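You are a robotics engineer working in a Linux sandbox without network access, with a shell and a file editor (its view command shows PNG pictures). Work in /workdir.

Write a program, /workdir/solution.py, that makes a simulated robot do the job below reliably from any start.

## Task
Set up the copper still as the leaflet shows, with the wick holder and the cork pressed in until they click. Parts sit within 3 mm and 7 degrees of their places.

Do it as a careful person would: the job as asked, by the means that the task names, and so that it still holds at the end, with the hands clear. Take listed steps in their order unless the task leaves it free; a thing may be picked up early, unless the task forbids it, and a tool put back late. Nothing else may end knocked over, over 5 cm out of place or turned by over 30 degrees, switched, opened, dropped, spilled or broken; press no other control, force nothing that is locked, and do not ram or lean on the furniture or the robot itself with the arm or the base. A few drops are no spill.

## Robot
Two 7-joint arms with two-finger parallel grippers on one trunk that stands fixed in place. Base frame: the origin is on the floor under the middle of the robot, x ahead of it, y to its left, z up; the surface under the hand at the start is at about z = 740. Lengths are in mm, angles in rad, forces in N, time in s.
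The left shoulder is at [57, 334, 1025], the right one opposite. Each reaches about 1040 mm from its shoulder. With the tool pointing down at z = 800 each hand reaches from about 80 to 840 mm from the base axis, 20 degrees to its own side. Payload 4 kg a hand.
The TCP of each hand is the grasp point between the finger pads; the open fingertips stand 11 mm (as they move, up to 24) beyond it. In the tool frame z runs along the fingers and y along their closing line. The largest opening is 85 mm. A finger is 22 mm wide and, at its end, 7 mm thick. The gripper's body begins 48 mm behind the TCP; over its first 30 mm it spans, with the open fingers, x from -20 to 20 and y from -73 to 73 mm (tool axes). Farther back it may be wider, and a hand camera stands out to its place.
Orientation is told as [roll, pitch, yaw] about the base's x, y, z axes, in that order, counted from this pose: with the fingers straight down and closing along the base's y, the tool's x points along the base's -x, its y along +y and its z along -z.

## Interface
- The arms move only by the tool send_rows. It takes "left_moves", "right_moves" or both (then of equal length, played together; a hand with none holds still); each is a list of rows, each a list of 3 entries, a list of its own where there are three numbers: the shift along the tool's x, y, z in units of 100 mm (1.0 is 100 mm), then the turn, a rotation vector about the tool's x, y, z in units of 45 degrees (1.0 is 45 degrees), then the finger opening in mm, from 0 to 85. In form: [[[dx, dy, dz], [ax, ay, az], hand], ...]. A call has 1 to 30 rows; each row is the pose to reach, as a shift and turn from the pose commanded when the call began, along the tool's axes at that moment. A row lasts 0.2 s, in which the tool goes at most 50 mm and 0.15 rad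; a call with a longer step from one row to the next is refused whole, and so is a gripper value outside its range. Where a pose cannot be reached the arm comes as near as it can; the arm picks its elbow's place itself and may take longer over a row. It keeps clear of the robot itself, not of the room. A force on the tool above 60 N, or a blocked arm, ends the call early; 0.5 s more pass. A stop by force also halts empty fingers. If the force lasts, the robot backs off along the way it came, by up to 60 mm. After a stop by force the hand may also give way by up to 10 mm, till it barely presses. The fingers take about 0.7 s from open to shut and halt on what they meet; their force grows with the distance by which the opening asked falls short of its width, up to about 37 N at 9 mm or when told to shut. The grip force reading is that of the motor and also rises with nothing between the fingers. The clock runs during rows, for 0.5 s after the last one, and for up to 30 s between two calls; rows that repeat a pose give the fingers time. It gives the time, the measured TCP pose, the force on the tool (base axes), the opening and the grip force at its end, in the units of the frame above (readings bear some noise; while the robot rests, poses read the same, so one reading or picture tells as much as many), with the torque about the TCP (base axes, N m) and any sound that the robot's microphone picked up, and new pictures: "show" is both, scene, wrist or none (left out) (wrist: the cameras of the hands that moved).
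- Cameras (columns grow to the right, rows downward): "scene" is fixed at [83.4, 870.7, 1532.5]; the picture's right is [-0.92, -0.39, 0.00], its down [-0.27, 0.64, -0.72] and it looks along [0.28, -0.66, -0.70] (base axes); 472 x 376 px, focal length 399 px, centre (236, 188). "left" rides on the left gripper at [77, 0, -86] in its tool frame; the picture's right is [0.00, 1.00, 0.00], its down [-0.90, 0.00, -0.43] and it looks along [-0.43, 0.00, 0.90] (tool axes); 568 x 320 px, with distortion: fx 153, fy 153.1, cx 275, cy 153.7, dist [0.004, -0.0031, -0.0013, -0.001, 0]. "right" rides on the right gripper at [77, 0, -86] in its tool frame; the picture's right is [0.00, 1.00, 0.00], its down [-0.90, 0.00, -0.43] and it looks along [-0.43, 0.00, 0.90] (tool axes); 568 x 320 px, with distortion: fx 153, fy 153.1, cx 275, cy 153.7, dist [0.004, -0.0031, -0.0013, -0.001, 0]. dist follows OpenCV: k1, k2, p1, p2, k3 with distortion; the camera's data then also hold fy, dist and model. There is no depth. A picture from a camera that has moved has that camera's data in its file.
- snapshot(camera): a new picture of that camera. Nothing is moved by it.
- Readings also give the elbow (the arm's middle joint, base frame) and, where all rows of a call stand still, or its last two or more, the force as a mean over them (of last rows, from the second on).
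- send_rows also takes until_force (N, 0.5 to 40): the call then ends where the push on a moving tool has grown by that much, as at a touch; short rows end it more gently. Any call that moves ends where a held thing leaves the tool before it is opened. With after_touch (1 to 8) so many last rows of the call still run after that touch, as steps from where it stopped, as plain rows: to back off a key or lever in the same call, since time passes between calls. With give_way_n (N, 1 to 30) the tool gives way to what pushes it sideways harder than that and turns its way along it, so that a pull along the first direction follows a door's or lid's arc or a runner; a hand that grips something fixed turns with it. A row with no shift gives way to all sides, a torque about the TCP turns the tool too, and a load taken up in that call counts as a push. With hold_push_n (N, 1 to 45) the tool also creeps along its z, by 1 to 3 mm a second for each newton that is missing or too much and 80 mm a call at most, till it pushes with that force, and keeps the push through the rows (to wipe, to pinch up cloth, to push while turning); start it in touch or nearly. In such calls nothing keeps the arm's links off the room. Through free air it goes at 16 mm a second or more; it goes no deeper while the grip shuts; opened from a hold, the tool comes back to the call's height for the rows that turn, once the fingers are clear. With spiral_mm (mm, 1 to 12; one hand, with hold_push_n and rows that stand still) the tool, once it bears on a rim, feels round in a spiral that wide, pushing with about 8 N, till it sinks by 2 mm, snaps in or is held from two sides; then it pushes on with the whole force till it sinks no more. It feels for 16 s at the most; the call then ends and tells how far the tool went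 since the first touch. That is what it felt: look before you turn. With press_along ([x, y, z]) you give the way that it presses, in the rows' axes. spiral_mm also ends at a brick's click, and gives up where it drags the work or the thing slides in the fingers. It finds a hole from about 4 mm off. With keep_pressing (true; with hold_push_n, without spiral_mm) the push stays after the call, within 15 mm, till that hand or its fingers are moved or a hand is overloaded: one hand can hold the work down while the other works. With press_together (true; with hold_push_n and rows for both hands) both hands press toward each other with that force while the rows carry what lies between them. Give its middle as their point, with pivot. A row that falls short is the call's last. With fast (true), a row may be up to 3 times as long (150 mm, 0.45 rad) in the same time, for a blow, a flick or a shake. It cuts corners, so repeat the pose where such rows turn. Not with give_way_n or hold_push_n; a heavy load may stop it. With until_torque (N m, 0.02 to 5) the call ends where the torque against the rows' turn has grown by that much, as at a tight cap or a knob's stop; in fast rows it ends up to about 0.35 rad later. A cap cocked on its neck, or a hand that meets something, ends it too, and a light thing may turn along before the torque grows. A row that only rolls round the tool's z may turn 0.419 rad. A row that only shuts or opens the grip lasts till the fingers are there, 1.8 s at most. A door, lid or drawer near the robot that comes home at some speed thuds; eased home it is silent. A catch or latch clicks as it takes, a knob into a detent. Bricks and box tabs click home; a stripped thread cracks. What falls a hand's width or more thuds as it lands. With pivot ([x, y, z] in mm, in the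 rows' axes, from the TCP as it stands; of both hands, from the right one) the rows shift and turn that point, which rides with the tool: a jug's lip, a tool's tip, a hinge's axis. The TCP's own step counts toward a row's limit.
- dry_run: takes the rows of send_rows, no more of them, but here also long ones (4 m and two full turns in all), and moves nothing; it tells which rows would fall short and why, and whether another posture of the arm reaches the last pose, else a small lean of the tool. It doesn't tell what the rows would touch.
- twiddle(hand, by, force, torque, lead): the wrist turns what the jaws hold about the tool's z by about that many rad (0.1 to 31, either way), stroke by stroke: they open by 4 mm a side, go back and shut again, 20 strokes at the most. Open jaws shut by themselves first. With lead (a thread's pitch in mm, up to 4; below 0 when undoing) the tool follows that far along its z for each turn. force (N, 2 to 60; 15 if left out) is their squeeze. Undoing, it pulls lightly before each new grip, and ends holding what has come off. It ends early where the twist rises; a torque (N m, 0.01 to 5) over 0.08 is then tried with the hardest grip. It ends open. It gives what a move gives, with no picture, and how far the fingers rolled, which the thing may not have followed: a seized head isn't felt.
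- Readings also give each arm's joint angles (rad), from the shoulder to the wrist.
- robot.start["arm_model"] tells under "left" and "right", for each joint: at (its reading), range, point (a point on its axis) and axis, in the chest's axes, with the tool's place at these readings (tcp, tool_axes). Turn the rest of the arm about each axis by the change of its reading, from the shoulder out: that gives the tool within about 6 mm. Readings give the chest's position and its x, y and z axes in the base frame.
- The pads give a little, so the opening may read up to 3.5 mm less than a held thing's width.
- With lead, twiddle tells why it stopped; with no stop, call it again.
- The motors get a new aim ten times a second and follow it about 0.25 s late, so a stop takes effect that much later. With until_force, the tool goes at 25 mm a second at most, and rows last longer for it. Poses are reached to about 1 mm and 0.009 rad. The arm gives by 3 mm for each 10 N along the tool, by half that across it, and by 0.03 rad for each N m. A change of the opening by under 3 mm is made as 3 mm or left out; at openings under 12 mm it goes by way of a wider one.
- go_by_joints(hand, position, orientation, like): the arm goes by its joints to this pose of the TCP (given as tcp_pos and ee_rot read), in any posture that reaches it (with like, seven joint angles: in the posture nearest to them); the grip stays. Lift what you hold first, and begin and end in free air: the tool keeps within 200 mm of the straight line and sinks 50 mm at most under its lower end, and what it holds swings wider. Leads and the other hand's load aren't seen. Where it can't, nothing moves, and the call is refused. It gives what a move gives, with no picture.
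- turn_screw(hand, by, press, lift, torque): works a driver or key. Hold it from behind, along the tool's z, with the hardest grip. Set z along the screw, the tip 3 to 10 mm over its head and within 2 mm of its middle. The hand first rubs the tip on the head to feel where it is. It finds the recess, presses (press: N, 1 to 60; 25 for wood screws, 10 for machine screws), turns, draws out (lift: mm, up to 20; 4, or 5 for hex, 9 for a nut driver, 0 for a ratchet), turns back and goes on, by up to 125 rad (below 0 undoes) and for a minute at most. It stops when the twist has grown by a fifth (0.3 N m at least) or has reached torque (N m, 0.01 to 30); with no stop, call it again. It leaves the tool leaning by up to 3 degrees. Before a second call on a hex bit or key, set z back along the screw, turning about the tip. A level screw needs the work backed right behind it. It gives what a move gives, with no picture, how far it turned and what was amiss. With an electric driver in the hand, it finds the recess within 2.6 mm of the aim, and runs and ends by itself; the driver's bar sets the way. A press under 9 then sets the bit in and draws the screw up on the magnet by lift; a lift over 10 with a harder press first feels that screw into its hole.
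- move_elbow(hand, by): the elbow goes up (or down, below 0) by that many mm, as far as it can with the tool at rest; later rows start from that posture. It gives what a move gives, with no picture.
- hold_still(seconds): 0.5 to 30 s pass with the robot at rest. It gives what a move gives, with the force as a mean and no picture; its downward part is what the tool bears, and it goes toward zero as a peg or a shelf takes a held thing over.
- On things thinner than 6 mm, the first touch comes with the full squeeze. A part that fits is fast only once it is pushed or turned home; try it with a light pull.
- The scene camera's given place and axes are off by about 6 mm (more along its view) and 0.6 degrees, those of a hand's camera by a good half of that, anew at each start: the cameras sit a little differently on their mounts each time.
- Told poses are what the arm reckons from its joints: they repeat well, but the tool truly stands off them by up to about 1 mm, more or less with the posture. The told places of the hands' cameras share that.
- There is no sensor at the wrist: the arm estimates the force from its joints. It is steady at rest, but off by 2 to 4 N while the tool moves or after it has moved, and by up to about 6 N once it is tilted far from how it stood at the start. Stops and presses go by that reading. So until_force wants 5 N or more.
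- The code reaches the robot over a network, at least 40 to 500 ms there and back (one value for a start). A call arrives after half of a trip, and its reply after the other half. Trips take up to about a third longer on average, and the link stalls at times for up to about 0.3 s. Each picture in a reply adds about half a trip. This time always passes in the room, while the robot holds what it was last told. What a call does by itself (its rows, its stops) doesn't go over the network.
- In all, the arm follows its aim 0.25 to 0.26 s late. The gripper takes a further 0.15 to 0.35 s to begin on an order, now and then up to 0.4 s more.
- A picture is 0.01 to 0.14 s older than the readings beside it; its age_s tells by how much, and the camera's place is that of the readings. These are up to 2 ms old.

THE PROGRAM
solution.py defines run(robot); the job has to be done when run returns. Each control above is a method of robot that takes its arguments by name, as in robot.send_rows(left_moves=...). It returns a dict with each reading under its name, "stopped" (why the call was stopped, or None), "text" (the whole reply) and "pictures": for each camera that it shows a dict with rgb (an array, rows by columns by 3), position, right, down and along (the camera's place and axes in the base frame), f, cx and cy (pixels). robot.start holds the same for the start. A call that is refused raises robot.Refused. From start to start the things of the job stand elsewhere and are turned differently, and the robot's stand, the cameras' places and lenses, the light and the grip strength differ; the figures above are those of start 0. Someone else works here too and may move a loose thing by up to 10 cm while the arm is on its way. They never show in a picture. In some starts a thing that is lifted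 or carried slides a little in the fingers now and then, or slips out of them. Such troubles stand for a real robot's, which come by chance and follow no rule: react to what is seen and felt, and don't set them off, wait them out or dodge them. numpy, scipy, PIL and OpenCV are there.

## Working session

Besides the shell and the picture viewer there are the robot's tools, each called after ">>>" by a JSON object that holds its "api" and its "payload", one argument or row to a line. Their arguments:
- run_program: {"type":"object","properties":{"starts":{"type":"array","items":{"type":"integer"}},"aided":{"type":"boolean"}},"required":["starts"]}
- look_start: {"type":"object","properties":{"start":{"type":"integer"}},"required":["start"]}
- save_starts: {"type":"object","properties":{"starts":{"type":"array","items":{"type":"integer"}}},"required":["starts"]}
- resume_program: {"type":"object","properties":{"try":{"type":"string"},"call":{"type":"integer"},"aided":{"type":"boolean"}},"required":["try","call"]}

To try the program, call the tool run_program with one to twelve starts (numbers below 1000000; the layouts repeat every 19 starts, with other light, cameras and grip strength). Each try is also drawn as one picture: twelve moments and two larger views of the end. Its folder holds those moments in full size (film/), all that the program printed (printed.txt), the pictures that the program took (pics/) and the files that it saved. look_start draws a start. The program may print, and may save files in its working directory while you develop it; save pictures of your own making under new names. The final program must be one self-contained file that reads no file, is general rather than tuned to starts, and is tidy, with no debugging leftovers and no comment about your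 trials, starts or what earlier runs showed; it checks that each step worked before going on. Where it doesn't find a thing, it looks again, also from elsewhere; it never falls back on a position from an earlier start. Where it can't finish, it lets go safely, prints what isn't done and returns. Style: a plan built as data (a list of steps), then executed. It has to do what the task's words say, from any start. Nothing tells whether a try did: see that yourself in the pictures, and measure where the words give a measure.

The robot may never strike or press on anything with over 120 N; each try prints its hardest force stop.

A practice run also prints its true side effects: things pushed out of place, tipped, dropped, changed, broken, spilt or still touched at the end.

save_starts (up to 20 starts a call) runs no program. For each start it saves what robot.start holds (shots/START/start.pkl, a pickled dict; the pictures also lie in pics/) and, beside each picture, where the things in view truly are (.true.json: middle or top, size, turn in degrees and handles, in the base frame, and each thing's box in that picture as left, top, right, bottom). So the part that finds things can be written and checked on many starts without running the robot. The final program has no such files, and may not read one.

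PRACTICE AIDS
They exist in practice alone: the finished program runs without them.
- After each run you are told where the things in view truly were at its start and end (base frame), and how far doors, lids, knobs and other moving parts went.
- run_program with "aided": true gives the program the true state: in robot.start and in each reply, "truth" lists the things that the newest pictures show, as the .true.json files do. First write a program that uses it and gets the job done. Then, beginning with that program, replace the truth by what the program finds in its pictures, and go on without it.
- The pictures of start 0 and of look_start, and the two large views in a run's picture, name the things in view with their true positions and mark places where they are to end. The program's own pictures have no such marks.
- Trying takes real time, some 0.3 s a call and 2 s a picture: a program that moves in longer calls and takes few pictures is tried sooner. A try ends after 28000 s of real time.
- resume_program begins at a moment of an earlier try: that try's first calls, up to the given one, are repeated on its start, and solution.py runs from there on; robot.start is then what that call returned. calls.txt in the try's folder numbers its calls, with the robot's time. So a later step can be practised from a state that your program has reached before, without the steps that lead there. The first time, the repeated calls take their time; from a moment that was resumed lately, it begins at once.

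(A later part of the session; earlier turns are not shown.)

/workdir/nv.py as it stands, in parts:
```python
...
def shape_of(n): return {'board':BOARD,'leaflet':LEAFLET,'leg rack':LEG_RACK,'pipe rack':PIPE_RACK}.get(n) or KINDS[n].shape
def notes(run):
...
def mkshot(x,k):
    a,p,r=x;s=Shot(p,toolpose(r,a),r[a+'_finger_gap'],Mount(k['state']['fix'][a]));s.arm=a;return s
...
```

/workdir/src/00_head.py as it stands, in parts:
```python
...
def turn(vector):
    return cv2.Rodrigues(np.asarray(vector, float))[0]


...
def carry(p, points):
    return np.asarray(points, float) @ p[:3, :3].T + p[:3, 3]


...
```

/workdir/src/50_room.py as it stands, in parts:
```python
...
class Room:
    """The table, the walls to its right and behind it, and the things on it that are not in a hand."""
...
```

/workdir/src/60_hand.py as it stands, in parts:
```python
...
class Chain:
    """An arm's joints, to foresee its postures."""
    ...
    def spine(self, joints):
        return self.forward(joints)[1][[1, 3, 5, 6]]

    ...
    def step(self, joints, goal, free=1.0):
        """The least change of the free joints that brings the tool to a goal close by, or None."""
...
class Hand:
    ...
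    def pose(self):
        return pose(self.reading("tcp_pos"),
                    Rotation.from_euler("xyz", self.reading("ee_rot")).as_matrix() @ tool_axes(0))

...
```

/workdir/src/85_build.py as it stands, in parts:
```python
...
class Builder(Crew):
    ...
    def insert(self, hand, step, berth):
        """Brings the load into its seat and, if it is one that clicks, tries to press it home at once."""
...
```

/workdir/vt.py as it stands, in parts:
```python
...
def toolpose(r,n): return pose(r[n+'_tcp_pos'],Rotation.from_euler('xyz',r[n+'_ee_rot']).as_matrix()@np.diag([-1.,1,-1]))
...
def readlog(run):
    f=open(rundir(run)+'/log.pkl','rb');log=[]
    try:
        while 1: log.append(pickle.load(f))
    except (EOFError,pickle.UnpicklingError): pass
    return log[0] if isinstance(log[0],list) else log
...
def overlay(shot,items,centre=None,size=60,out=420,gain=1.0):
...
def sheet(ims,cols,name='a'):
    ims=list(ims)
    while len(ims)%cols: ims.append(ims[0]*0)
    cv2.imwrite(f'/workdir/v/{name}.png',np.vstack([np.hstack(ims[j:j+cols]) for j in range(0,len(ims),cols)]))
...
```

View /workdir/v/a.png

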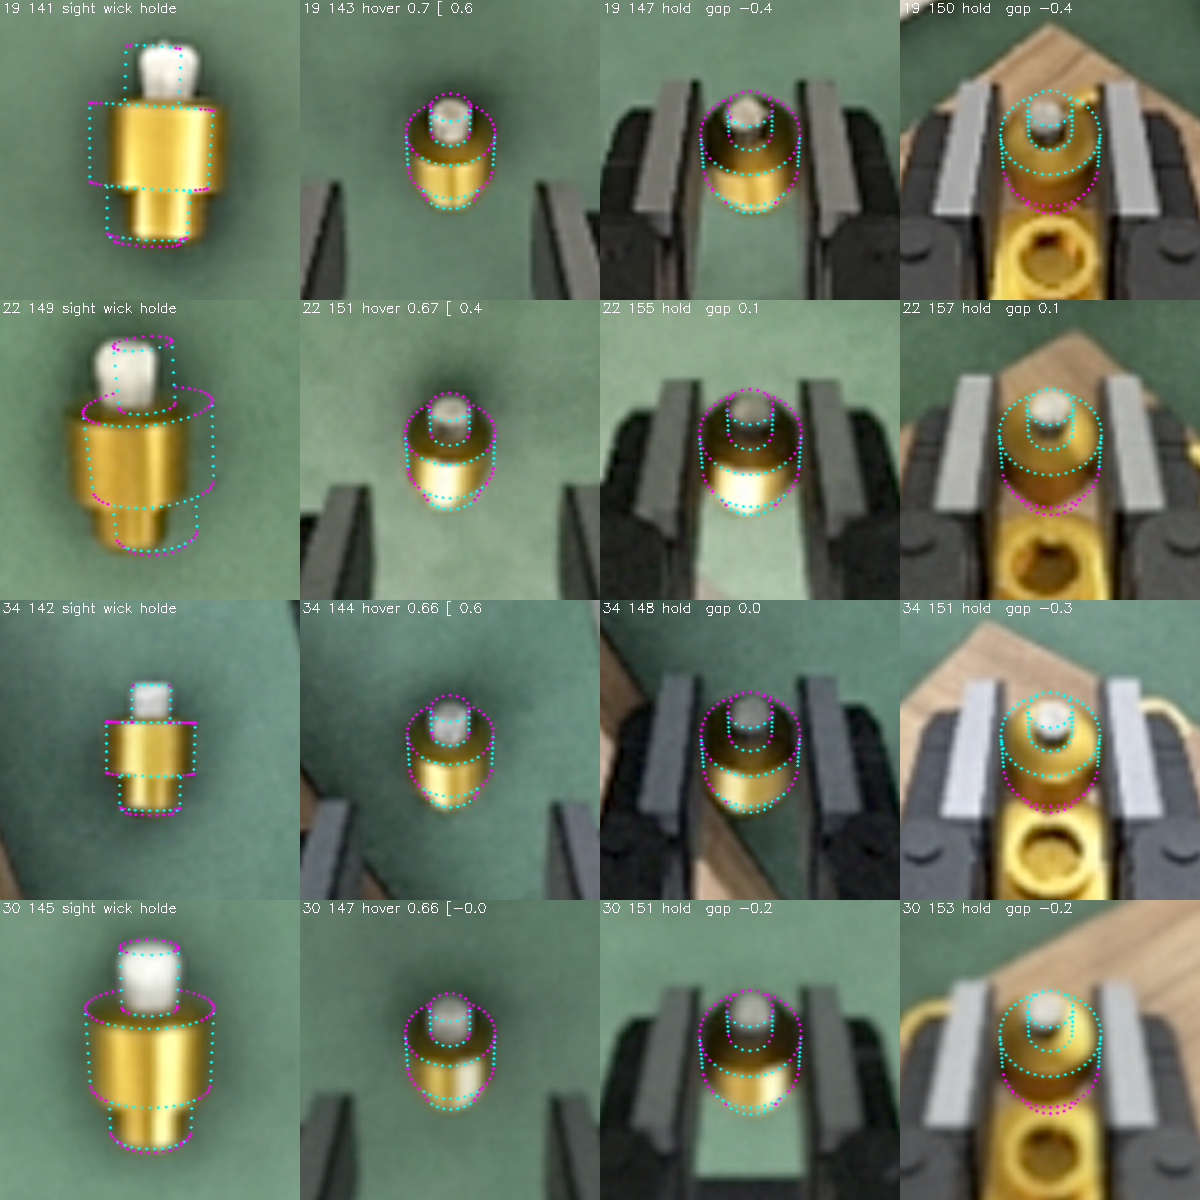

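```bash
cd /workdir && cat > t42.py <<'E'
from vt import *
log=readlog(sys.argv[1]);R=[tuple(map(int,a.split('-'))) for a in sys.argv[2:]];n=0
for name,k,r in log:
    if name=='note':
        if any(a<=n<=b for a,b in R) and k['what'] not in('hover','aside'): print('     ',' '.join(k['line'].split())[:110])
        continue
    n+=name!='start'
    if any(a<=n<=b for a,b in R) and name!='snapshot':
        h='left' if 'left_moves' in k or k.get('hand')=='left' else 'right';rows=k.get(h+'_moves',[])
        print(n,h[0],len(rows),'t%.1f'%r['t'],np.round(r[h+'_tcp_pos']),'gap',r[h+'_finger_gap'],'g',r[h+'_grasp_force'],'F',r[h+'_force'][2],(r['stopped'] or '')[8:60],r.get('heard') or '')
E
python3 t42.py 015_start1035 329-335 516-523 377-384 444-449 133-136; python3 t42.py 013_start20 381-388
```

```text
133 l 1 t245.8 [517. 231. 770.] gap 0.0 g 33.0 F 2.1  
      133 grip [0.1 0.0 0.0] [ 0.1 -0.6 -0.2] gap -18.0 [-0.9 0.8 2.1]
134 l 1 t247.0 [517. 231. 770.] gap 32.8 g 0.1 F 2.1  
135 l 2 t248.0 [517. 231. 795.] gap 32.8 g 0.0 F -1.7  
      135 TROUBLE the fingers did not get the wick holder
136 l 6 t249.8 [517. 231. 876.] gap 32.8 g 0.0 F -0.4  
329 l 5 t580.8 [619. 255. 814.] gap 72.1 g 0.0 F 1.1  
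330 l 1 t582.7 [619. 255. 814.] gap 58.0 g 41.5 F 1.3  
      330 grip [-0.1 -0.0 -0.1] [-0.1 0.1 -0.1] gap 0.0 [-0.2 -0.5 1.3]
      330 gripped
331 l 3 t583.9 [618. 256. 844.] gap 58.0 g 41.5 F -2.7  
      332 hold gap 0.0
333 l 10 t586.2 [608. 210. 922.] gap 14.8 g 1.9 F 2.0 in row 6 (left hand): the held thing left the tool;  thud
      333 TROUBLE the boiler slipped out of the fingers
334 l 1 t587.0 [607. 210. 932.] gap 0.0 g 24.0 F 1.3  
335 l 0 t587.7 [608. 210. 932.] gap 0.0 g 24.4 F 1.9  
377 r 4 t659.3 [ 365. -495.  872.] gap 57.6 g 41.5 F -2.8  
      378 hold gap -0.8
379 r 18 t664.1 [588. -57. 970.] gap 57.6 g 41.0 F -2.1  
      380 hold gap -0.8
381 r 7 t666.4 [588. -57. 939.] gap 57.1 g 40.5 F -1.4  
382 r 13 t669.0 [587. -57. 932.] gap 57.1 g 40.5 F -1.4 in row 10 (right hand): the force on the tool change 
      382 insert err [-0.4 0.2] left 4.5 [ 1.1 -0.4 -1.4] [23.0 30.0 11.0] True
383 r 10 t671.6 [587. -57. 932.] gap 57.1 g 40.0 F 6.2  
      383 push [-0.4 0.2 4.4] [ 0.2 -1.1 6.2] 3 []
384 r 24 t677.0 [588. -57. 932.] gap 57.1 g 40.4 F 5.3  
      384 wiggle [-0.0 0.1 4.4] [ 0.1 -0.4 5.3] 5 []
444 r 1 t786.5 [ 545. -237.  781.] gap 18.0 g 42.2 F 0.0  
      444 grip [ 0.5 -0.0 -0.2] [ 0.5 -0.0 -0.4] gap 0.2 [ 0.9 -0.5 0.0]
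      444 gripped
445 r 4 t787.9 [ 545. -237.  826.] gap 18.0 g 41.7 F -2.0  
      446 hold gap 0.2
447 r 21 t793.6 [ 568.  -47. 1093.] gap 17.2 g 42.2 F -1.9  
      448 slip 0.05 [93.1 0.0 45.4] -52.0
      448 hold slid gap -0.6
      448 TROUBLE the right arm finds no free way
      448 TROUBLE put back
449 r 23 t805.2 [ 422. -238. 1020.] gap 17.2 g 41.8 F -2.4  
516 r 10 t949.0 [367. 371. 788.] gap 72.8 g 0.1 F 1.0  
517 r 1 t950.8 [368. 371. 788.] gap 57.6 g 41.9 F 0.1  
      517 grip [-0.3 0.2 0.2] [-0.0 0.4 -0.2] gap -0.4 [ 2.0 -2.7 0.1]
      517 gripped
518 r 4 t952.4 [367. 372. 834.] gap 57.6 g 42.2 F -1.7  
      519 hold gap -0.4
520 r 19 t954.3 [368. 358. 906.] gap 0.0 g 11.9 F 0.7 in row 4 (right hand): the held thing left the tool; thud
      520 TROUBLE the column slipped out of the fingers
521 r 1 t955.1 [368. 358. 916.] gap 0.0 g 33.7 F -2.2  thud
522 r 0 t955.9 [368. 358. 915.] gap 0.0 g 33.9 F -1.7  
523 r 15 t959.6 [ 345. -290. 1070.] gap 0.0 g 33.6 F -0.2  
381 l 21 t652.6 [509.  15. 987.] gap 17.6 g 22.8 F 0.5  
      382 hold view 0.64 [-0.0 -0.0 -0.0] [0.0 0.0] 0.69 [ 0.6 -0.1 0.1] [3.0 0.0] tip 6.5 gap 17.6
      382 sight board 0.8 [ 0.8 0.2 -1.1] -0.2
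      382 sight can 0.47 [ 0.0 -2.3 -2.5] 0.0
      382 parent can [-0.6 0.3]
      382 offset [-0.7 2.2]
383 l 14 t656.5 [ 499.  -36. 1086.] gap 17.2 g 22.7 F 0.9  
      384 hold above 0.57 [-0.0 0.1 -0.0] [ 0.0 -0.0] 0.58 [ 0.1 0.2 -0.0] [0.9 0.0] tip 2.0 gap 17.2
385 l 21 t659.1 [ 500.  -37. 1043.] gap 0.0 g 18.3 F 2.8 in row 9 (left hand): the held thing left the tool;  
      385 TROUBLE the coil slipped out of the fingers
386 l 11 t662.2 [ 345.  400. 1069.] gap 40.0 g 0.1 F 0.5  thud
387 l 0 t664.8 [ 345.  401. 1071.] gap 40.0 g 0.0 F -0.3  
388 r 6 t667.5 [ 500. -123.  918.] gap 74.0 g 0.1 F -1.6  
```

View /workdir/runs/015_start1035/film.png

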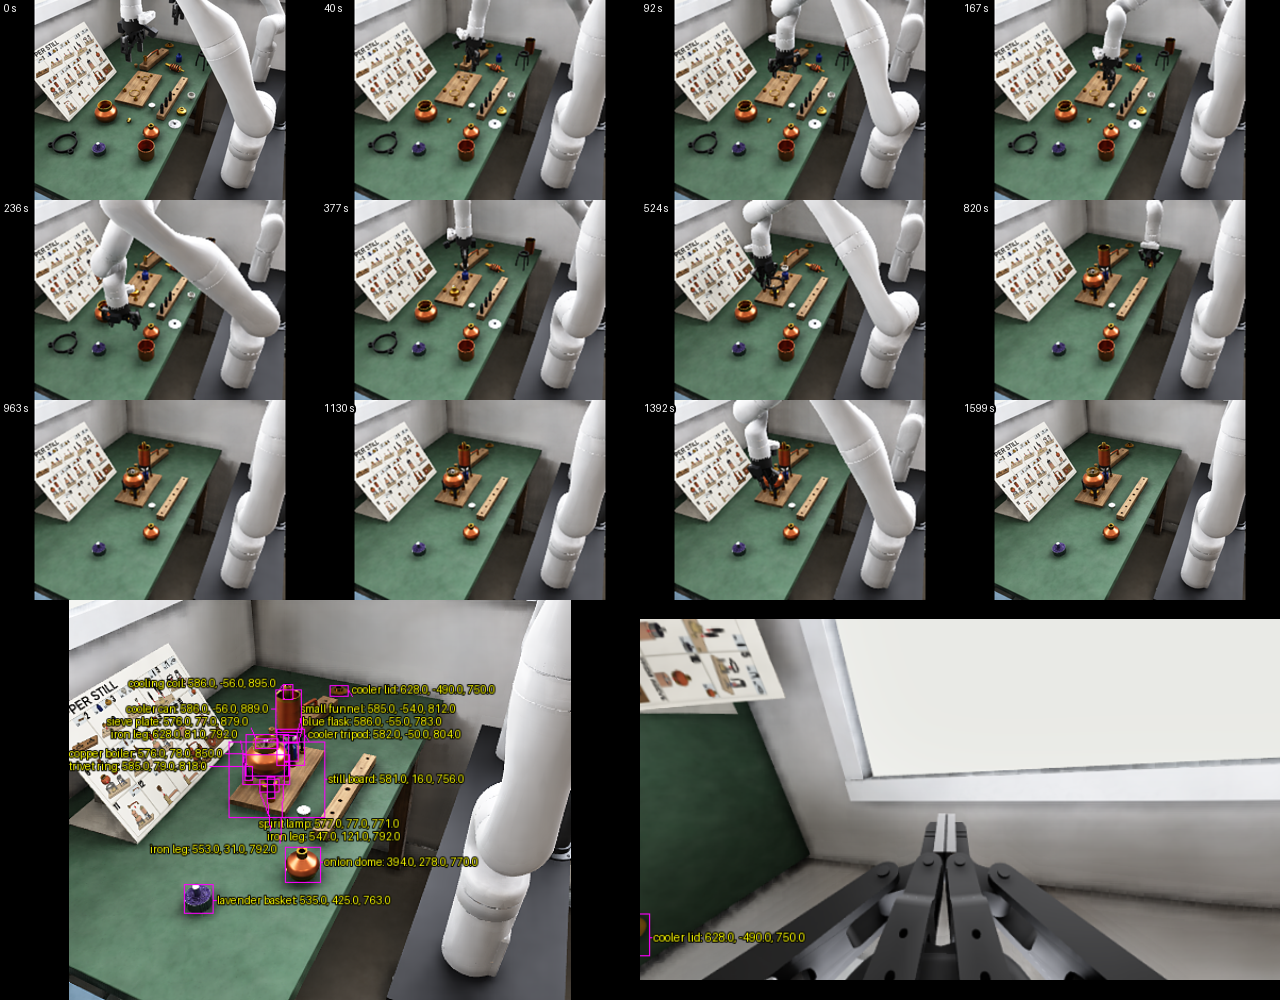

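```bash
cd /workdir && cat > t43.py <<'E'
from vt import *
log=readlog(sys.argv[1]);a,b=map(int,sys.argv[2:4]);n=0;st=log[0][2]
ch={h:Chain(st['arm_model'][h],np.array(st['chest position'])) for h in('left','right')};last=st
for name,k,r in log:
    if name=='note': state=k['state'] or state if n>20 else k['state'];continue
    n+=name!='start'
    if a<=n<=b and name!='snapshot':
        h='left' if 'left_moves' in k or k.get('hand')=='left' else 'right';rows=k.get(h+'_moves',[]);q=np.array(last[h+'_joint angles']);A=toolpose(last,h);Q=[]
        for d,w,g in rows:
            q=ch[h].step(q,A@pose(np.array(d)*100,turn(np.array(w)*np.pi/4)));Q.append(q)
        print(n,h[0],len(rows),np.round(r[h+'_tcp_pos']),toolpose(r,h)[:3,2],np.array(r[h+'_joint angles']),'elbow',np.round(r[h+'_elbow']),(r['stopped'] or '')[8:30])
        m=re.search(r'row (\d+)',r['stopped'] or '') if 0 else None
        if Q:
            i=int(r['stopped'].split()[3])-1 if r['stopped'] else -1;print('      predicted',Q[i],ch[h].spine(Q[i])[1].round())
    last=r
print(Room(state['table']).walls)
E
python3 t43.py 015_start19 150 160; grep -A14 "STEP trivet" runs/015_start27/notes.txt | cut -c1-150;  grep  "inspect" runs/015_start27/notes.txt | tail -3| cut -c1-150; python3 - <<'E'
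import sys;sys.path.insert(0,'/workdir')
from nv import *
ims=[]
for run,rx,lo,hi in (('015_start27','hold|inspect',250,275),('015_start30','hold|inspect|sight col',421,441)):
    N,log=notes(run)
    for n,k,p in N:
        if lo<=n<=hi and re.search(rx,k['line']) and 'show' in k:
            s=mkshot(p[-1],k);sh,pl=shape_of(k['show'][0][0]),k['show'][0][1]
            im=overlay(s,[(sh,pl)],None,np.clip(2.8*sh.reach*153/np.linalg.norm(s.eye-carry(pl,sh.middle)),50,330),300);cv2.putText(im,run[-2:]+' '+k['line'][:26],(2,12),0,.45,(255,255,255));ims.append(im)
sheet(ims[:10],5)
E
```

```text
151 r 6 [521.  70. 813.] [ 0.73 -0.61 -0.32] [ 1.49  1.42  0.75  1.03  0.44  1.27 -2.09] elbow [ 101.   84. 1086.] 
      predicted [ 1.49  1.41  0.75  1.04  0.44  1.27 -2.09] [ 101.   84. 1086.]
152 r 13 [521.  71. 810.] [ 0.73 -0.61 -0.31] [ 1.49  1.43  0.75  1.02  0.44  1.28 -2.09] elbow [ 101.   85. 1081.] in row 8 (right hand):
      predicted [ 1.49  1.43  0.75  1.02  0.44  1.27 -2.1 ] [ 102.   85. 1078.]
153 r 10 [521.  71. 810.] [ 0.73 -0.61 -0.31] [ 1.49  1.43  0.75  1.02  0.44  1.28 -2.09] elbow [ 103.   85. 1079.] 
      predicted [ 1.49  1.43  0.75  1.03  0.44  1.27 -2.09] [ 101.   85. 1081.]
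154 r 24 [522.  72. 808.] [ 0.73 -0.61 -0.31] [ 1.48  1.44  0.75  1.01  0.44  1.29 -2.09] elbow [ 103.   85. 1076.] 
      predicted [ 1.49  1.43  0.75  1.02  0.44  1.28 -2.09] [ 103.   85. 1080.]
155 r 10 [516.  77. 794.] [ 0.73 -0.61 -0.3 ] [ 1.49  1.47  0.75  0.98  0.43  1.3  -2.11] elbow [ 101.   87. 1062.] 
      predicted [ 1.48  1.44  0.75  1.01  0.44  1.29 -2.09] [ 103.   86. 1076.]
156 r 5 [522.  71. 817.] [ 0.73 -0.61 -0.32] [ 1.49  1.41  0.76  1.04  0.44  1.27 -2.08] elbow [ 101.   84. 1089.] in row 4 (right hand):
      predicted [ 1.51  1.38  0.77  1.03  0.46  1.31 -2.06] [  94.   83. 1102.]
157 r 4 [522.  71. 873.] [ 0.73 -0.61 -0.32] [ 1.5   1.31  0.78  1.08  0.47  1.29 -2.02] elbow [  95.   76. 1128.] 
      predicted [ 1.5   1.31  0.77  1.08  0.47  1.28 -2.02] [  95.   76. 1129.]
158 r 0 [522.  71. 872.] [ 0.73 -0.61 -0.32] [ 1.5   1.31  0.78  1.07  0.47  1.29 -2.02] elbow [  95.   77. 1128.] 
159 r 23 [ 440. -124.  997.] [ 0.51  0.25 -0.82] [-0.75  0.32 -1.53  2.19  1.03  0.52 -0.99] elbow [ 145. -426. 1426.] in row 16 (right hand)
      predicted [ 0.84 -0.02  0.53  2.15 -0.3   0.55  0.58] [  62. -337. 1445.]
160 r 1 [ 440. -124. 1007.] [ 0.51  0.25 -0.82] [-0.8   0.34 -1.59  2.17  0.99  0.56 -0.95] elbow [ 143. -433. 1424.] 
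      predicted [-0.81  0.33 -1.6   2.17  0.99  0.56 -0.95] [ 142. -433. 1424.]
[(array([ 0., -1.]), np.float64(466.00006103515625)), (array([1., 0.]), np.float64(881.9998281473078))]
245 STEP trivet
247 sight board 0.67 [ 0.1 -0.2 -0.0] 0.0
249 sight trivet 0.44 [0.2 0.8 1.0] -0.1
249 plan  left [2.5 0.2 0.2] tilts [29.0 29.0] w 6.2 21.2 21.2
251 hover 0.43 [0.7 0.4 0.4]
253 grip [ 0.2 -0.5 -0.3] [ 0.4 -0.4 -0.1] gap -2.6 [ 0.0  0.0 -1.2]
253 gripped
255 slip 0.18 [-0.0 -0.0 -6.0] 0.0
255 hold slid gap -2.2
257 hold  gap -2.2
257 aside 0.1
259 insert err [1.1 0.1] left -0.4 [-0.1 -1.3  5.7] [ 40.0 -30.0 -10.0] False
264 inspect 0.32 moved [-0.8  0.9 -1.5] off [-10.9  10.2  -1.5] tilt 3.3
267 inspect 0.32 moved [-0.5  0.1 -0.2] off [-10.5   9.4  -0.2] tilt 1.6
270 inspect 0.32 moved [-0.4  0.2 -0.6] off [-10.4   9.5  -0.6] tilt 0.3
264 inspect 0.32 moved [-0.8  0.9 -1.5] off [-10.9  10.2  -1.5] tilt 3.3
267 inspect 0.32 moved [-0.5  0.1 -0.2] off [-10.5   9.4  -0.2] tilt 1.6
270 inspect 0.32 moved [-0.4  0.2 -0.6] off [-10.4   9.5  -0.6] tilt 0.3
```

View /workdir/v/a.png

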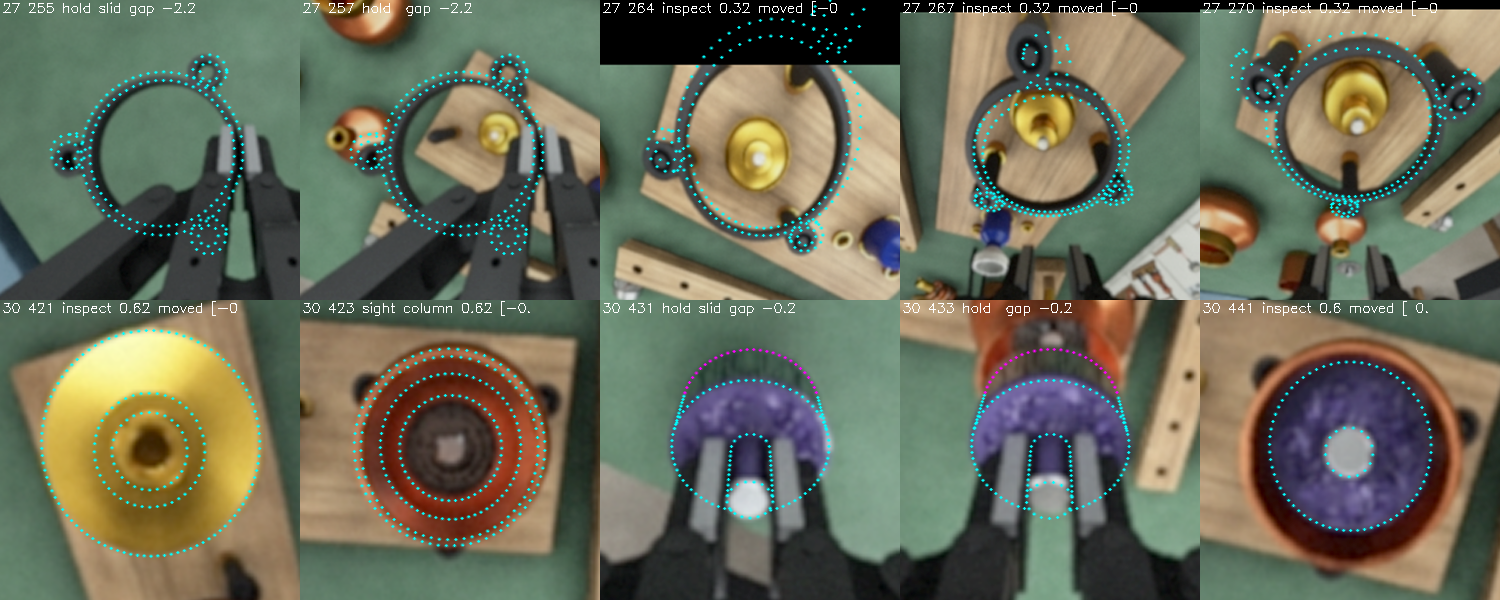

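```bash
cd /workdir; wc -l src/*.py
```

```text
    82 src/00_head.py
   154 src/10_shape.py
    87 src/20_models.py
    34 src/25_gripper.py
   177 src/30_camera.py
   251 src/40_find.py
    87 src/45_kit.py
    95 src/50_room.py
   370 src/60_hand.py
    91 src/65_search.py
   176 src/70_survey.py
   206 src/75_grasp.py
    35 src/80_plan.py
   319 src/85_build.py
  2164 total
```

```bash
cd /workdir; cat src/85_build.py
```

```text
# ---------------------------------------------------------------- handling the parts

def mouth_of(thing):
    """The piece of a thing that takes the next part, and the middle of its top in the thing's frame."""
    piece = PIPE_HEAD if thing.shape is PIPE else thing.shape
    return piece, np.r_[piece.lathes[0].origin[:2], piece.points[:, 2].max()]


class Builder(Crew):
    """Carries out the steps of the plan."""

    def __init__(self, robot):
        super().__init__(robot)
        self.plan = None      # the transfer that is under way

    def nominal(self, name):
        return self.room.things["board"].pose @ pose(next(step.seat for step in PLAN if step.part == name))

    # -- looking closely

    def sight(self, thing, shape, shot, turns):
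        """Corrects a thing's pose by a picture of it, or of a piece of it, from straight above;
        returns how well the edges fit."""
        place, support = fit(shape, thing.pose, [shot], (3, 3, 2, 0, 0, 0.1 * turns), self.others(thing))
        note("sight", thing.name, round(support, 2), place[:3, 3] - thing.pose[:3, 3], round(np.degrees(turn_vector(place[:3, :3] @ thing.pose[:3, :3].T)[2]), 1), show=[(thing.name, place)])  # DEV
        thing.put(shifted(place, UP * (thing.pose - place)[2, 3]))
        return support

    def sight_board(self, hand, shot):
        board = self.room.things["board"]
        place, support = max((fit(BOARD, board.pose, [shot], (slack, slack, 2, 0, 0, slack / 300), self.others(board), spreads)
                              for slack, spreads in ((3, (3, 2, 1.5, 1, 1)), (8, (9, 7, 5, 4, 3, 2, 1.5, 1, 1)))),
                             key=itemgetter(1))
        note("sight", "board", round(support, 2), place[:3, 3] - board.pose[:3, 3], round(np.degrees(wrap(yaw_of(place) - yaw_of(board.pose))), 1), show=[("board", place)])  # DEV
        if support < 0.3:
            self.find_board(hand)
            raise Trouble("the board has been moved")
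        self.move_board(shifted(place, UP * (board.pose - place)[2, 3]))
        self.take_stock([shot])

    def locate(self, hand, thing, facing):
        """Looks at a loose thing and its neighbours from close above, and corrects its pose."""
        shot = hand.look_at(np.r_[thing.middle[:2], thing.body.high[2]], 110 + thing.shape.reach / 2, 0.0, facing)
        if self.sight(thing, thing.shape, shot, KINDS[thing.name].period_at(thing.pose) > 0) < 0.25:
            self.lose(thing)
        self.take_stock([shot])

    def measure(self, hand, step, facing):
        """The pose in which a part fits the things that are to take it, as this hand's camera sees them."""
        board = self.room.things["board"]
        if step.onto == ("board",):
            self.sight_board(hand, hand.look_at(carry(board.pose, (*step.seat[:2], 25)), 140, 0.0, facing))
            return self.nominal(step.part)
        should, are = [], []
        for parent in (self.room.things[name] for name in step.onto):
            piece, mouth = mouth_of(parent)
            shot = hand.look_at(carry(parent.pose, mouth), 140, 0.0, facing)
            self.sight_board(hand, shot)
            if self.sight(parent, piece, shot, False) < 0.25:
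                raise Trouble(f"the {parent.name} is no longer in its place")
            should.append(carry(self.nominal(parent.name), mouth) * (1, 1, 0))
            are.append(carry(parent.pose, mouth) * (1, 1, 0))
            note("parent", parent.name, (are[-1] - should[-1])[:2])  # DEV
        centre, off = np.mean(should, 0), np.mean(are, 0) - np.mean(should, 0)
        yaw = np.cross(should - centre, np.subtract(are, should))[:, 2].sum() / (np.square(should - centre).sum() + 1)
        return moved(self.nominal(step.part), np.r_[off, UP * yaw], centre)

    def inspect(self, hand, thing, seat):
        """Looks whether a thing sits in its seat, if need be from more sides; corrects its pose."""
        top = carry(seat, np.r_[thing.shape.middle[:2], thing.shape.points[:, 2].max()])
        slack, shots = (2, 2, 2, 0.04, 0.04, 0.05 * (KINDS[thing.name].period > 0)), [hand.look()]
        for slant, yaw in ((0.0, 0.0), (0.6, 1.5), (0.6, -1.5)):
            shots.append(hand.look_at(top, 125, slant, heading_of(shots[0].tool) + yaw))
            place, support = fit(thing.shape, seat, shots, slack, self.others(thing))
            off = carry(place, thing.shape.middle) - carry(seat, thing.shape.middle)
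            note("inspect", round(support, 2), "moved", off, "off", carry(place, thing.shape.middle) - carry(self.nominal(thing.name), thing.shape.middle), "tilt", round(np.degrees(tilt_of(place)), 1), show=[(thing.name, place)], shots=len(shots))  # DEV
            if support > 0.35 and np.linalg.norm(off) < 4 and tilt_of(place) < 0.09:
                thing.put(pose(seat[:3, 3] + off * (1, 1, 0), yaw=yaw_of(place)))
                return True
        thing.put(place)
        if support < 0.35:
            self.lose(thing)
        return False

    # -- taking

    def choose(self, thing, step):
        """The next transfer that brings a thing toward its seat, and the seat if it gets there with it."""
        short, rise, seat = UP * 3.5 * step.clicks, step.depth + 28, None
        here, there = Site(self.room, thing, thing.pose), Site(self.room, thing, shifted(self.nominal(step.part), short), rise)
        direct = plan_transfer(self.hands, here, there, 12)
        relay = (not direct or direct.start.cost > 1.5) and plan_relay(
            self.hands, thing, here, there, direct.cost + 1 if direct else 18)
        if not (direct or relay):
            raise Trouble(f"there is no way to take the {thing.name}")
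        rough = relay or direct
        if relay:
            there = Site(self.room, thing, relay.end.place)
        else:
            seat = self.measure(rough.hand, step, heading_of(rough.end.place @ rough.hold.tool))
            there = Site(self.room, thing, shifted(seat, short), rise)
        self.locate(rough.hand, thing, heading_of(rough.start.place @ rough.hold.tool))
        plan = plan_transfer([rough.hand], Site(self.room, thing, thing.pose), there, 14)
        if not plan:
            raise Trouble(f"the {thing.name} lies otherwise than it seemed")
        note("plan", "relay" if relay else "", plan.hand.name, np.array([plan.hold.cost, plan.start.cost, plan.end.cost]), "tilts", np.degrees([np.pi - tilt_of(b.place @ plan.hold.tool) for b in (plan.start, plan.end)]).round(), "w", plan.hold.width, plan.start.opening, plan.end.opening)  # DEV
        return plan, seat

    def pick(self, thing, plan):
        hand, hold, place = plan.hand, plan.hold, plan.start.place
        tool, hand.opening = place @ hold.tool, plan.start.opening
        hand.travel(hand.clear_above(tool, 20))
        seen, support = fit(thing.shape, place, [hand.look()], 3 * ON_TABLE, self.others(thing))
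        note("hover", round(support, 2), (seen[:3, 3] - place[:3, 3]) @ tool[:3, :3], show=[(thing.name, seen)])  # DEV
        if support < 0.2 or np.linalg.norm(seen[:3, 3] - place[:3, 3]) > 4:
            self.lose(thing)
            raise Trouble(f"the {thing.name} has been moved")
        if hand.feel_to(tool, 5, 9) > 2.5:
            hand.rise()
            self.lose(thing)
            raise Trouble(f"the fingers met something on their way to the {thing.name}")
        e0 = (hand.pose[:3, 3] - tool[:3, 3]) @ tool[:3, :3]  # DEV
        hand.grip(0)
        note("grip", e0, (hand.pose[:3, 3] - tool[:3, 3]) @ tool[:3, :3], "gap", round(hand.gap - hold.width, 1), hand.reading("force"))  # DEV
        if not -4.5 < hand.gap - hold.width < 3:
            hand.grip(plan.start.opening)
            hand.rise()
            self.lose(thing)
            raise Trouble(f"the fingers did not get the {thing.name}")
        planned, seen = inverse(hold.tool), inverse(hand.pose) @ place
        miss = np.r_[carry(seen, hold.pivot) - carry(planned, hold.pivot), turn_vector(seen[:3, :3] @ planned[:3, :3].T)]
        hand.hold = moved(planned, miss * (1, 0, 1, 0, 1, 0), carry(planned, hold.pivot))      # the pads align the rest
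        hand.load = self.room.things.pop(thing.name)
        self.unracked.add(thing.name)
        self.plan = plan
        note("gripped")  # DEV
        hand.rise()
        self.follow_slip(hand, hand.look())

    def follow_slip(self, hand, shot):
        """Corrects how the load sits in the fingers if a picture shows that it has slid; tells whether it has."""
        thing, plan = hand.load, self.plan
        pull = shot.tool[:3, :3] @ -(plan.start.place @ plan.hold.tool)[2, :3]
        place = slip_of(shot, thing.shape, thing.pose, plan.hold.pivot, pull)
        note("hold", "slid" if place is not None else "", "gap", round(hand.gap - plan.hold.width, 1), show=[(thing.name, thing.pose if place is None else place)])  # DEV
        if place is not None:
            thing.put(place)
            hand.hold = inverse(shot.tool) @ place
        return place is not None

    # -- setting down

    def bring_over(self, hand, place, height):
        """Holds the load above a place, by a height at least; returns the tool's pose for that place."""
        thing = hand.load
        for _ in range(3):
            hand.travel(hand.clear_above(place @ inverse(hand.hold), height))
            shot = hand.look()
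            if not self.follow_slip(hand, shot):
                break
        frame = pose(carry(thing.pose, self.plan.hold.pivot), shot.tool[:3, :3])
        seen = fit(thing.shape, thing.pose, [shot], (0.2, 1, 0.2, 0.005, 0.005, 0.005), (), (2, 1.5, 1, 1), frame)[0]
        aside = carry(inverse(frame) @ seen, self.plan.hold.pivot)[1]
        note("aside", round(aside, 1))  # DEV
        hand.hold = shifted(hand.hold, (0, aside, 0))
        return place @ inverse(hand.hold)

    def lower(self, hand, tool, depth, enough):
        """Lowers the load into what takes it by a depth, till the tool is near enough to its pose.
        Where the load meets a rim, it feels round for the way in.  Returns how far above the pose it ends."""
        hand.feel_to(shifted(tool, UP * (depth + 3)), 5, 9)
        left = hand.feel_to(shifted(tool, -UP * 5), 1.3, 6) - 5
        note("insert", "err", (hand.pose[:3, 3] - tool[:3, 3])[:2], "left", round(left, 1), hand.reading("force"), hand.reading("torque") * 100, hand.link.readings["stopped"] is not None)  # DEV
        for remedy, above in ((partial(hand.push, 8), enough), (hand.wiggle, enough),
                              (partial(hand.push, 8, spiral_mm=4), max(enough, 0.4 * depth))):
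            if depth and left > above:
                t0 = hand.link.readings["t"]  # DEV
                remedy()
                left = hand.pose[2, 3] - tool[2, 3]
                note("wiggle" if remedy == hand.wiggle else "spiral" if remedy.keywords else "push", hand.pose[:3, 3] - tool[:3, 3], hand.reading("force"), round(hand.link.readings["t"] - t0), said(hand.link.readings))  # DEV
        return left

    def let_go(self, hand, opening):
        thing, hand.load = hand.load, None
        self.room.add(thing)
        hand.grip(opening)
        hand.rise()

    def set_down(self, hand, place, opening):
        """Leaves the load at a place on the table or in a rack."""
        thing = hand.load
        depth = 10 * (carry(place, thing.shape.points)[:, 2].min() > TABLE + 5)
        self.lower(hand, self.bring_over(hand, place, 15), depth, 2.5)
        self.let_go(hand, opening)
        thing.put(place)

    def put_back(self, hand):
        """Leaves the load where it was taken or, if that can't be, on an open spot."""
        thing, start = hand.load, self.plan.start
        places = [start.place] if carry(start.place, thing.shape.points)[:, 2].min() < TABLE + 25 else []
        for way, spot, yaw in itertools.product((start.place, thing.pose), free_spots(self.room, thing), range(6)):
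            place = pose(rotation=turn(UP * yaw) @ way[:3, :3])
            points = carry(place, thing.shape.points)
            places.append(shifted(place, np.r_[spot - points.mean(0)[:2], TABLE - points[:, 2].min()]))
        for place in places:
            tool = place @ inverse(hand.hold)
            if hand.has_room(tool, start.opening) and hand.route(hand.clear_above(tool, 15), 10):
                note("TROUBLE", "put back", places.index(place) if 0 else "")  # DEV
                self.set_down(hand, place, start.opening)
                return
        raise Trouble(f"there is no place for the {thing.name}")

    # -- fitting

    def insert(self, hand, step, berth):
        """Brings the load into its seat and, if it is one that clicks, tries to press it home at once."""
        place = shifted(berth.place, -UP * 3.5 * step.clicks)
        tool = self.bring_over(hand, place, step.depth + 4)
        if not hand.has_room(shifted(tool, UP * 3.5 * step.clicks), berth.opening):
            raise Trouble(f"the {step.part} has slid too far in the fingers")
        enough = 5.5 if step.clicks else min(2.5, 0.6 * step.depth)
        if not -3.5 < self.lower(hand, tool, step.depth, enough) < enough:
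            raise Trouble(f"the {step.part} does not go in")
        if step.clicks:
            hand.push(30)
            note("push20", hand.pose[:3, 3] - tool[:3, 3], hand.reading("force"), said(hand.link.readings))  # DEV
        self.let_go(hand, berth.opening)

    def press(self, hand, thing):
        """Pushes a part home with the shut fingertips."""
        top = carry(thing.pose, mouth_of(thing)[1]) + UP * fingertip(0)
        hand.opening = 0
        tools = [pose(top, tool_axes(heading_of(hand.aim) + yaw, lean))
                 for lean in (0, 0.2, -0.2, 0.4, -0.4) for yaw in np.array([0, 1, -1, 2, -2, 3, -3, 4, -4, 6]) * np.pi / 6]
        tool = next((tool for tool in tools if hand.ease(hand.chain.posture(shifted(tool, UP * 25))) > LEEWAY + 0.1), None)
        if tool is None:
            raise Trouble(f"the {thing.name} is out of reach")
        hand.travel(hand.clear_above(tool, 15))
        left = hand.feel_to(shifted(tool, -UP * 8), 2, 7) - 8
        before = said(hand.link.readings)  # DEV
        hand.push(40)
        note("press", round(left, 1), round(hand.pose[2, 3] - tool[2, 3], 1), hand.reading("force"), before, said(hand.link.readings))  # DEV
        hand.rise()
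        hand.opening = 30

    def fetch_and_fit(self, step):
        """Brings a part to its seat, or else to where it can be taken better; tells whether it is seated."""
        thing = self.room.things[step.part]
        plan, seat = self.choose(thing, step)
        hand = plan.hand
        self.pick(thing, plan)
        if seat is None:
            self.set_down(hand, plan.end.place, plan.end.opening)
            return False
        clicks = self.link.clicks
        self.insert(hand, step, plan.end)
        seat = pose(np.r_[thing.pose[:2, 3], seat[2, 3]], yaw=yaw_of(thing.pose))
        thing.put(seat)
        if step.clicks and self.link.clicks == clicks:
            self.press(hand, thing)
            if self.link.clicks == clicks:
                raise Trouble(f"the {step.part} did not click")
        if not self.inspect(hand, thing, seat):
            raise Trouble(f"the {step.part} does not sit in its place")
        return True

    def set_right(self):
        """After a mishap: frees the hands, and finds what has gone astray."""
        for hand in self.hands:
            if not hand.is_parked and (hand.adrift or hand.clearance(hand.aim, hand.boxes()) < ROOMY):
                hand.rise()
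            if hand.load:
                self.put_back(hand)
        if self.room.missing:
            self.seek()

    def carry_out(self, step):
        note("STEP", step.part)  # DEV
        trouble = Trouble(f"the {step.part} does not get to its place")
        for hand in self.hands:
            hand.failures = 0
        for _ in range(ATTEMPTS):
            try:
                self.set_right()
                if step.part not in self.room.things:
                    self.room.missing[self.rack_of(step.part)], self.room.floor = None, TABLE + TALLEST
                    raise Trouble(f"the {step.part} is not to be found")
                if self.fetch_and_fit(step):
                    self.fitted.append(step.part)
                    return
            except Trouble as reason:
                trouble = reason
                for hand in self.hands:
                    hand.failures += not hand.is_parked
                note("TROUBLE", reason)  # DEV
        raise trouble

    def withdraw(self):
        """Puts down what a hand still holds and takes both away from the table."""
        for hand in sorted(self.hands, key=lambda hand: hand.is_parked):
            if self.room and not hand.is_parked:
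                for action in (hand.rise, lambda: hand.load and self.put_back(hand), hand.park):
                    with contextlib.suppress(Trouble):
                        action()


def run(robot):
    builder = Builder(robot)
    try:
        builder.survey()
        for step in PLAN:
            builder.carry_out(step)
        print("The still is set up.")
    except Trouble as reason:
        print(f"Given up, as {reason}. Not fitted:", ", ".join(step.part for step in PLAN if step.part not in builder.fitted))
    finally:
        builder.withdraw()
```

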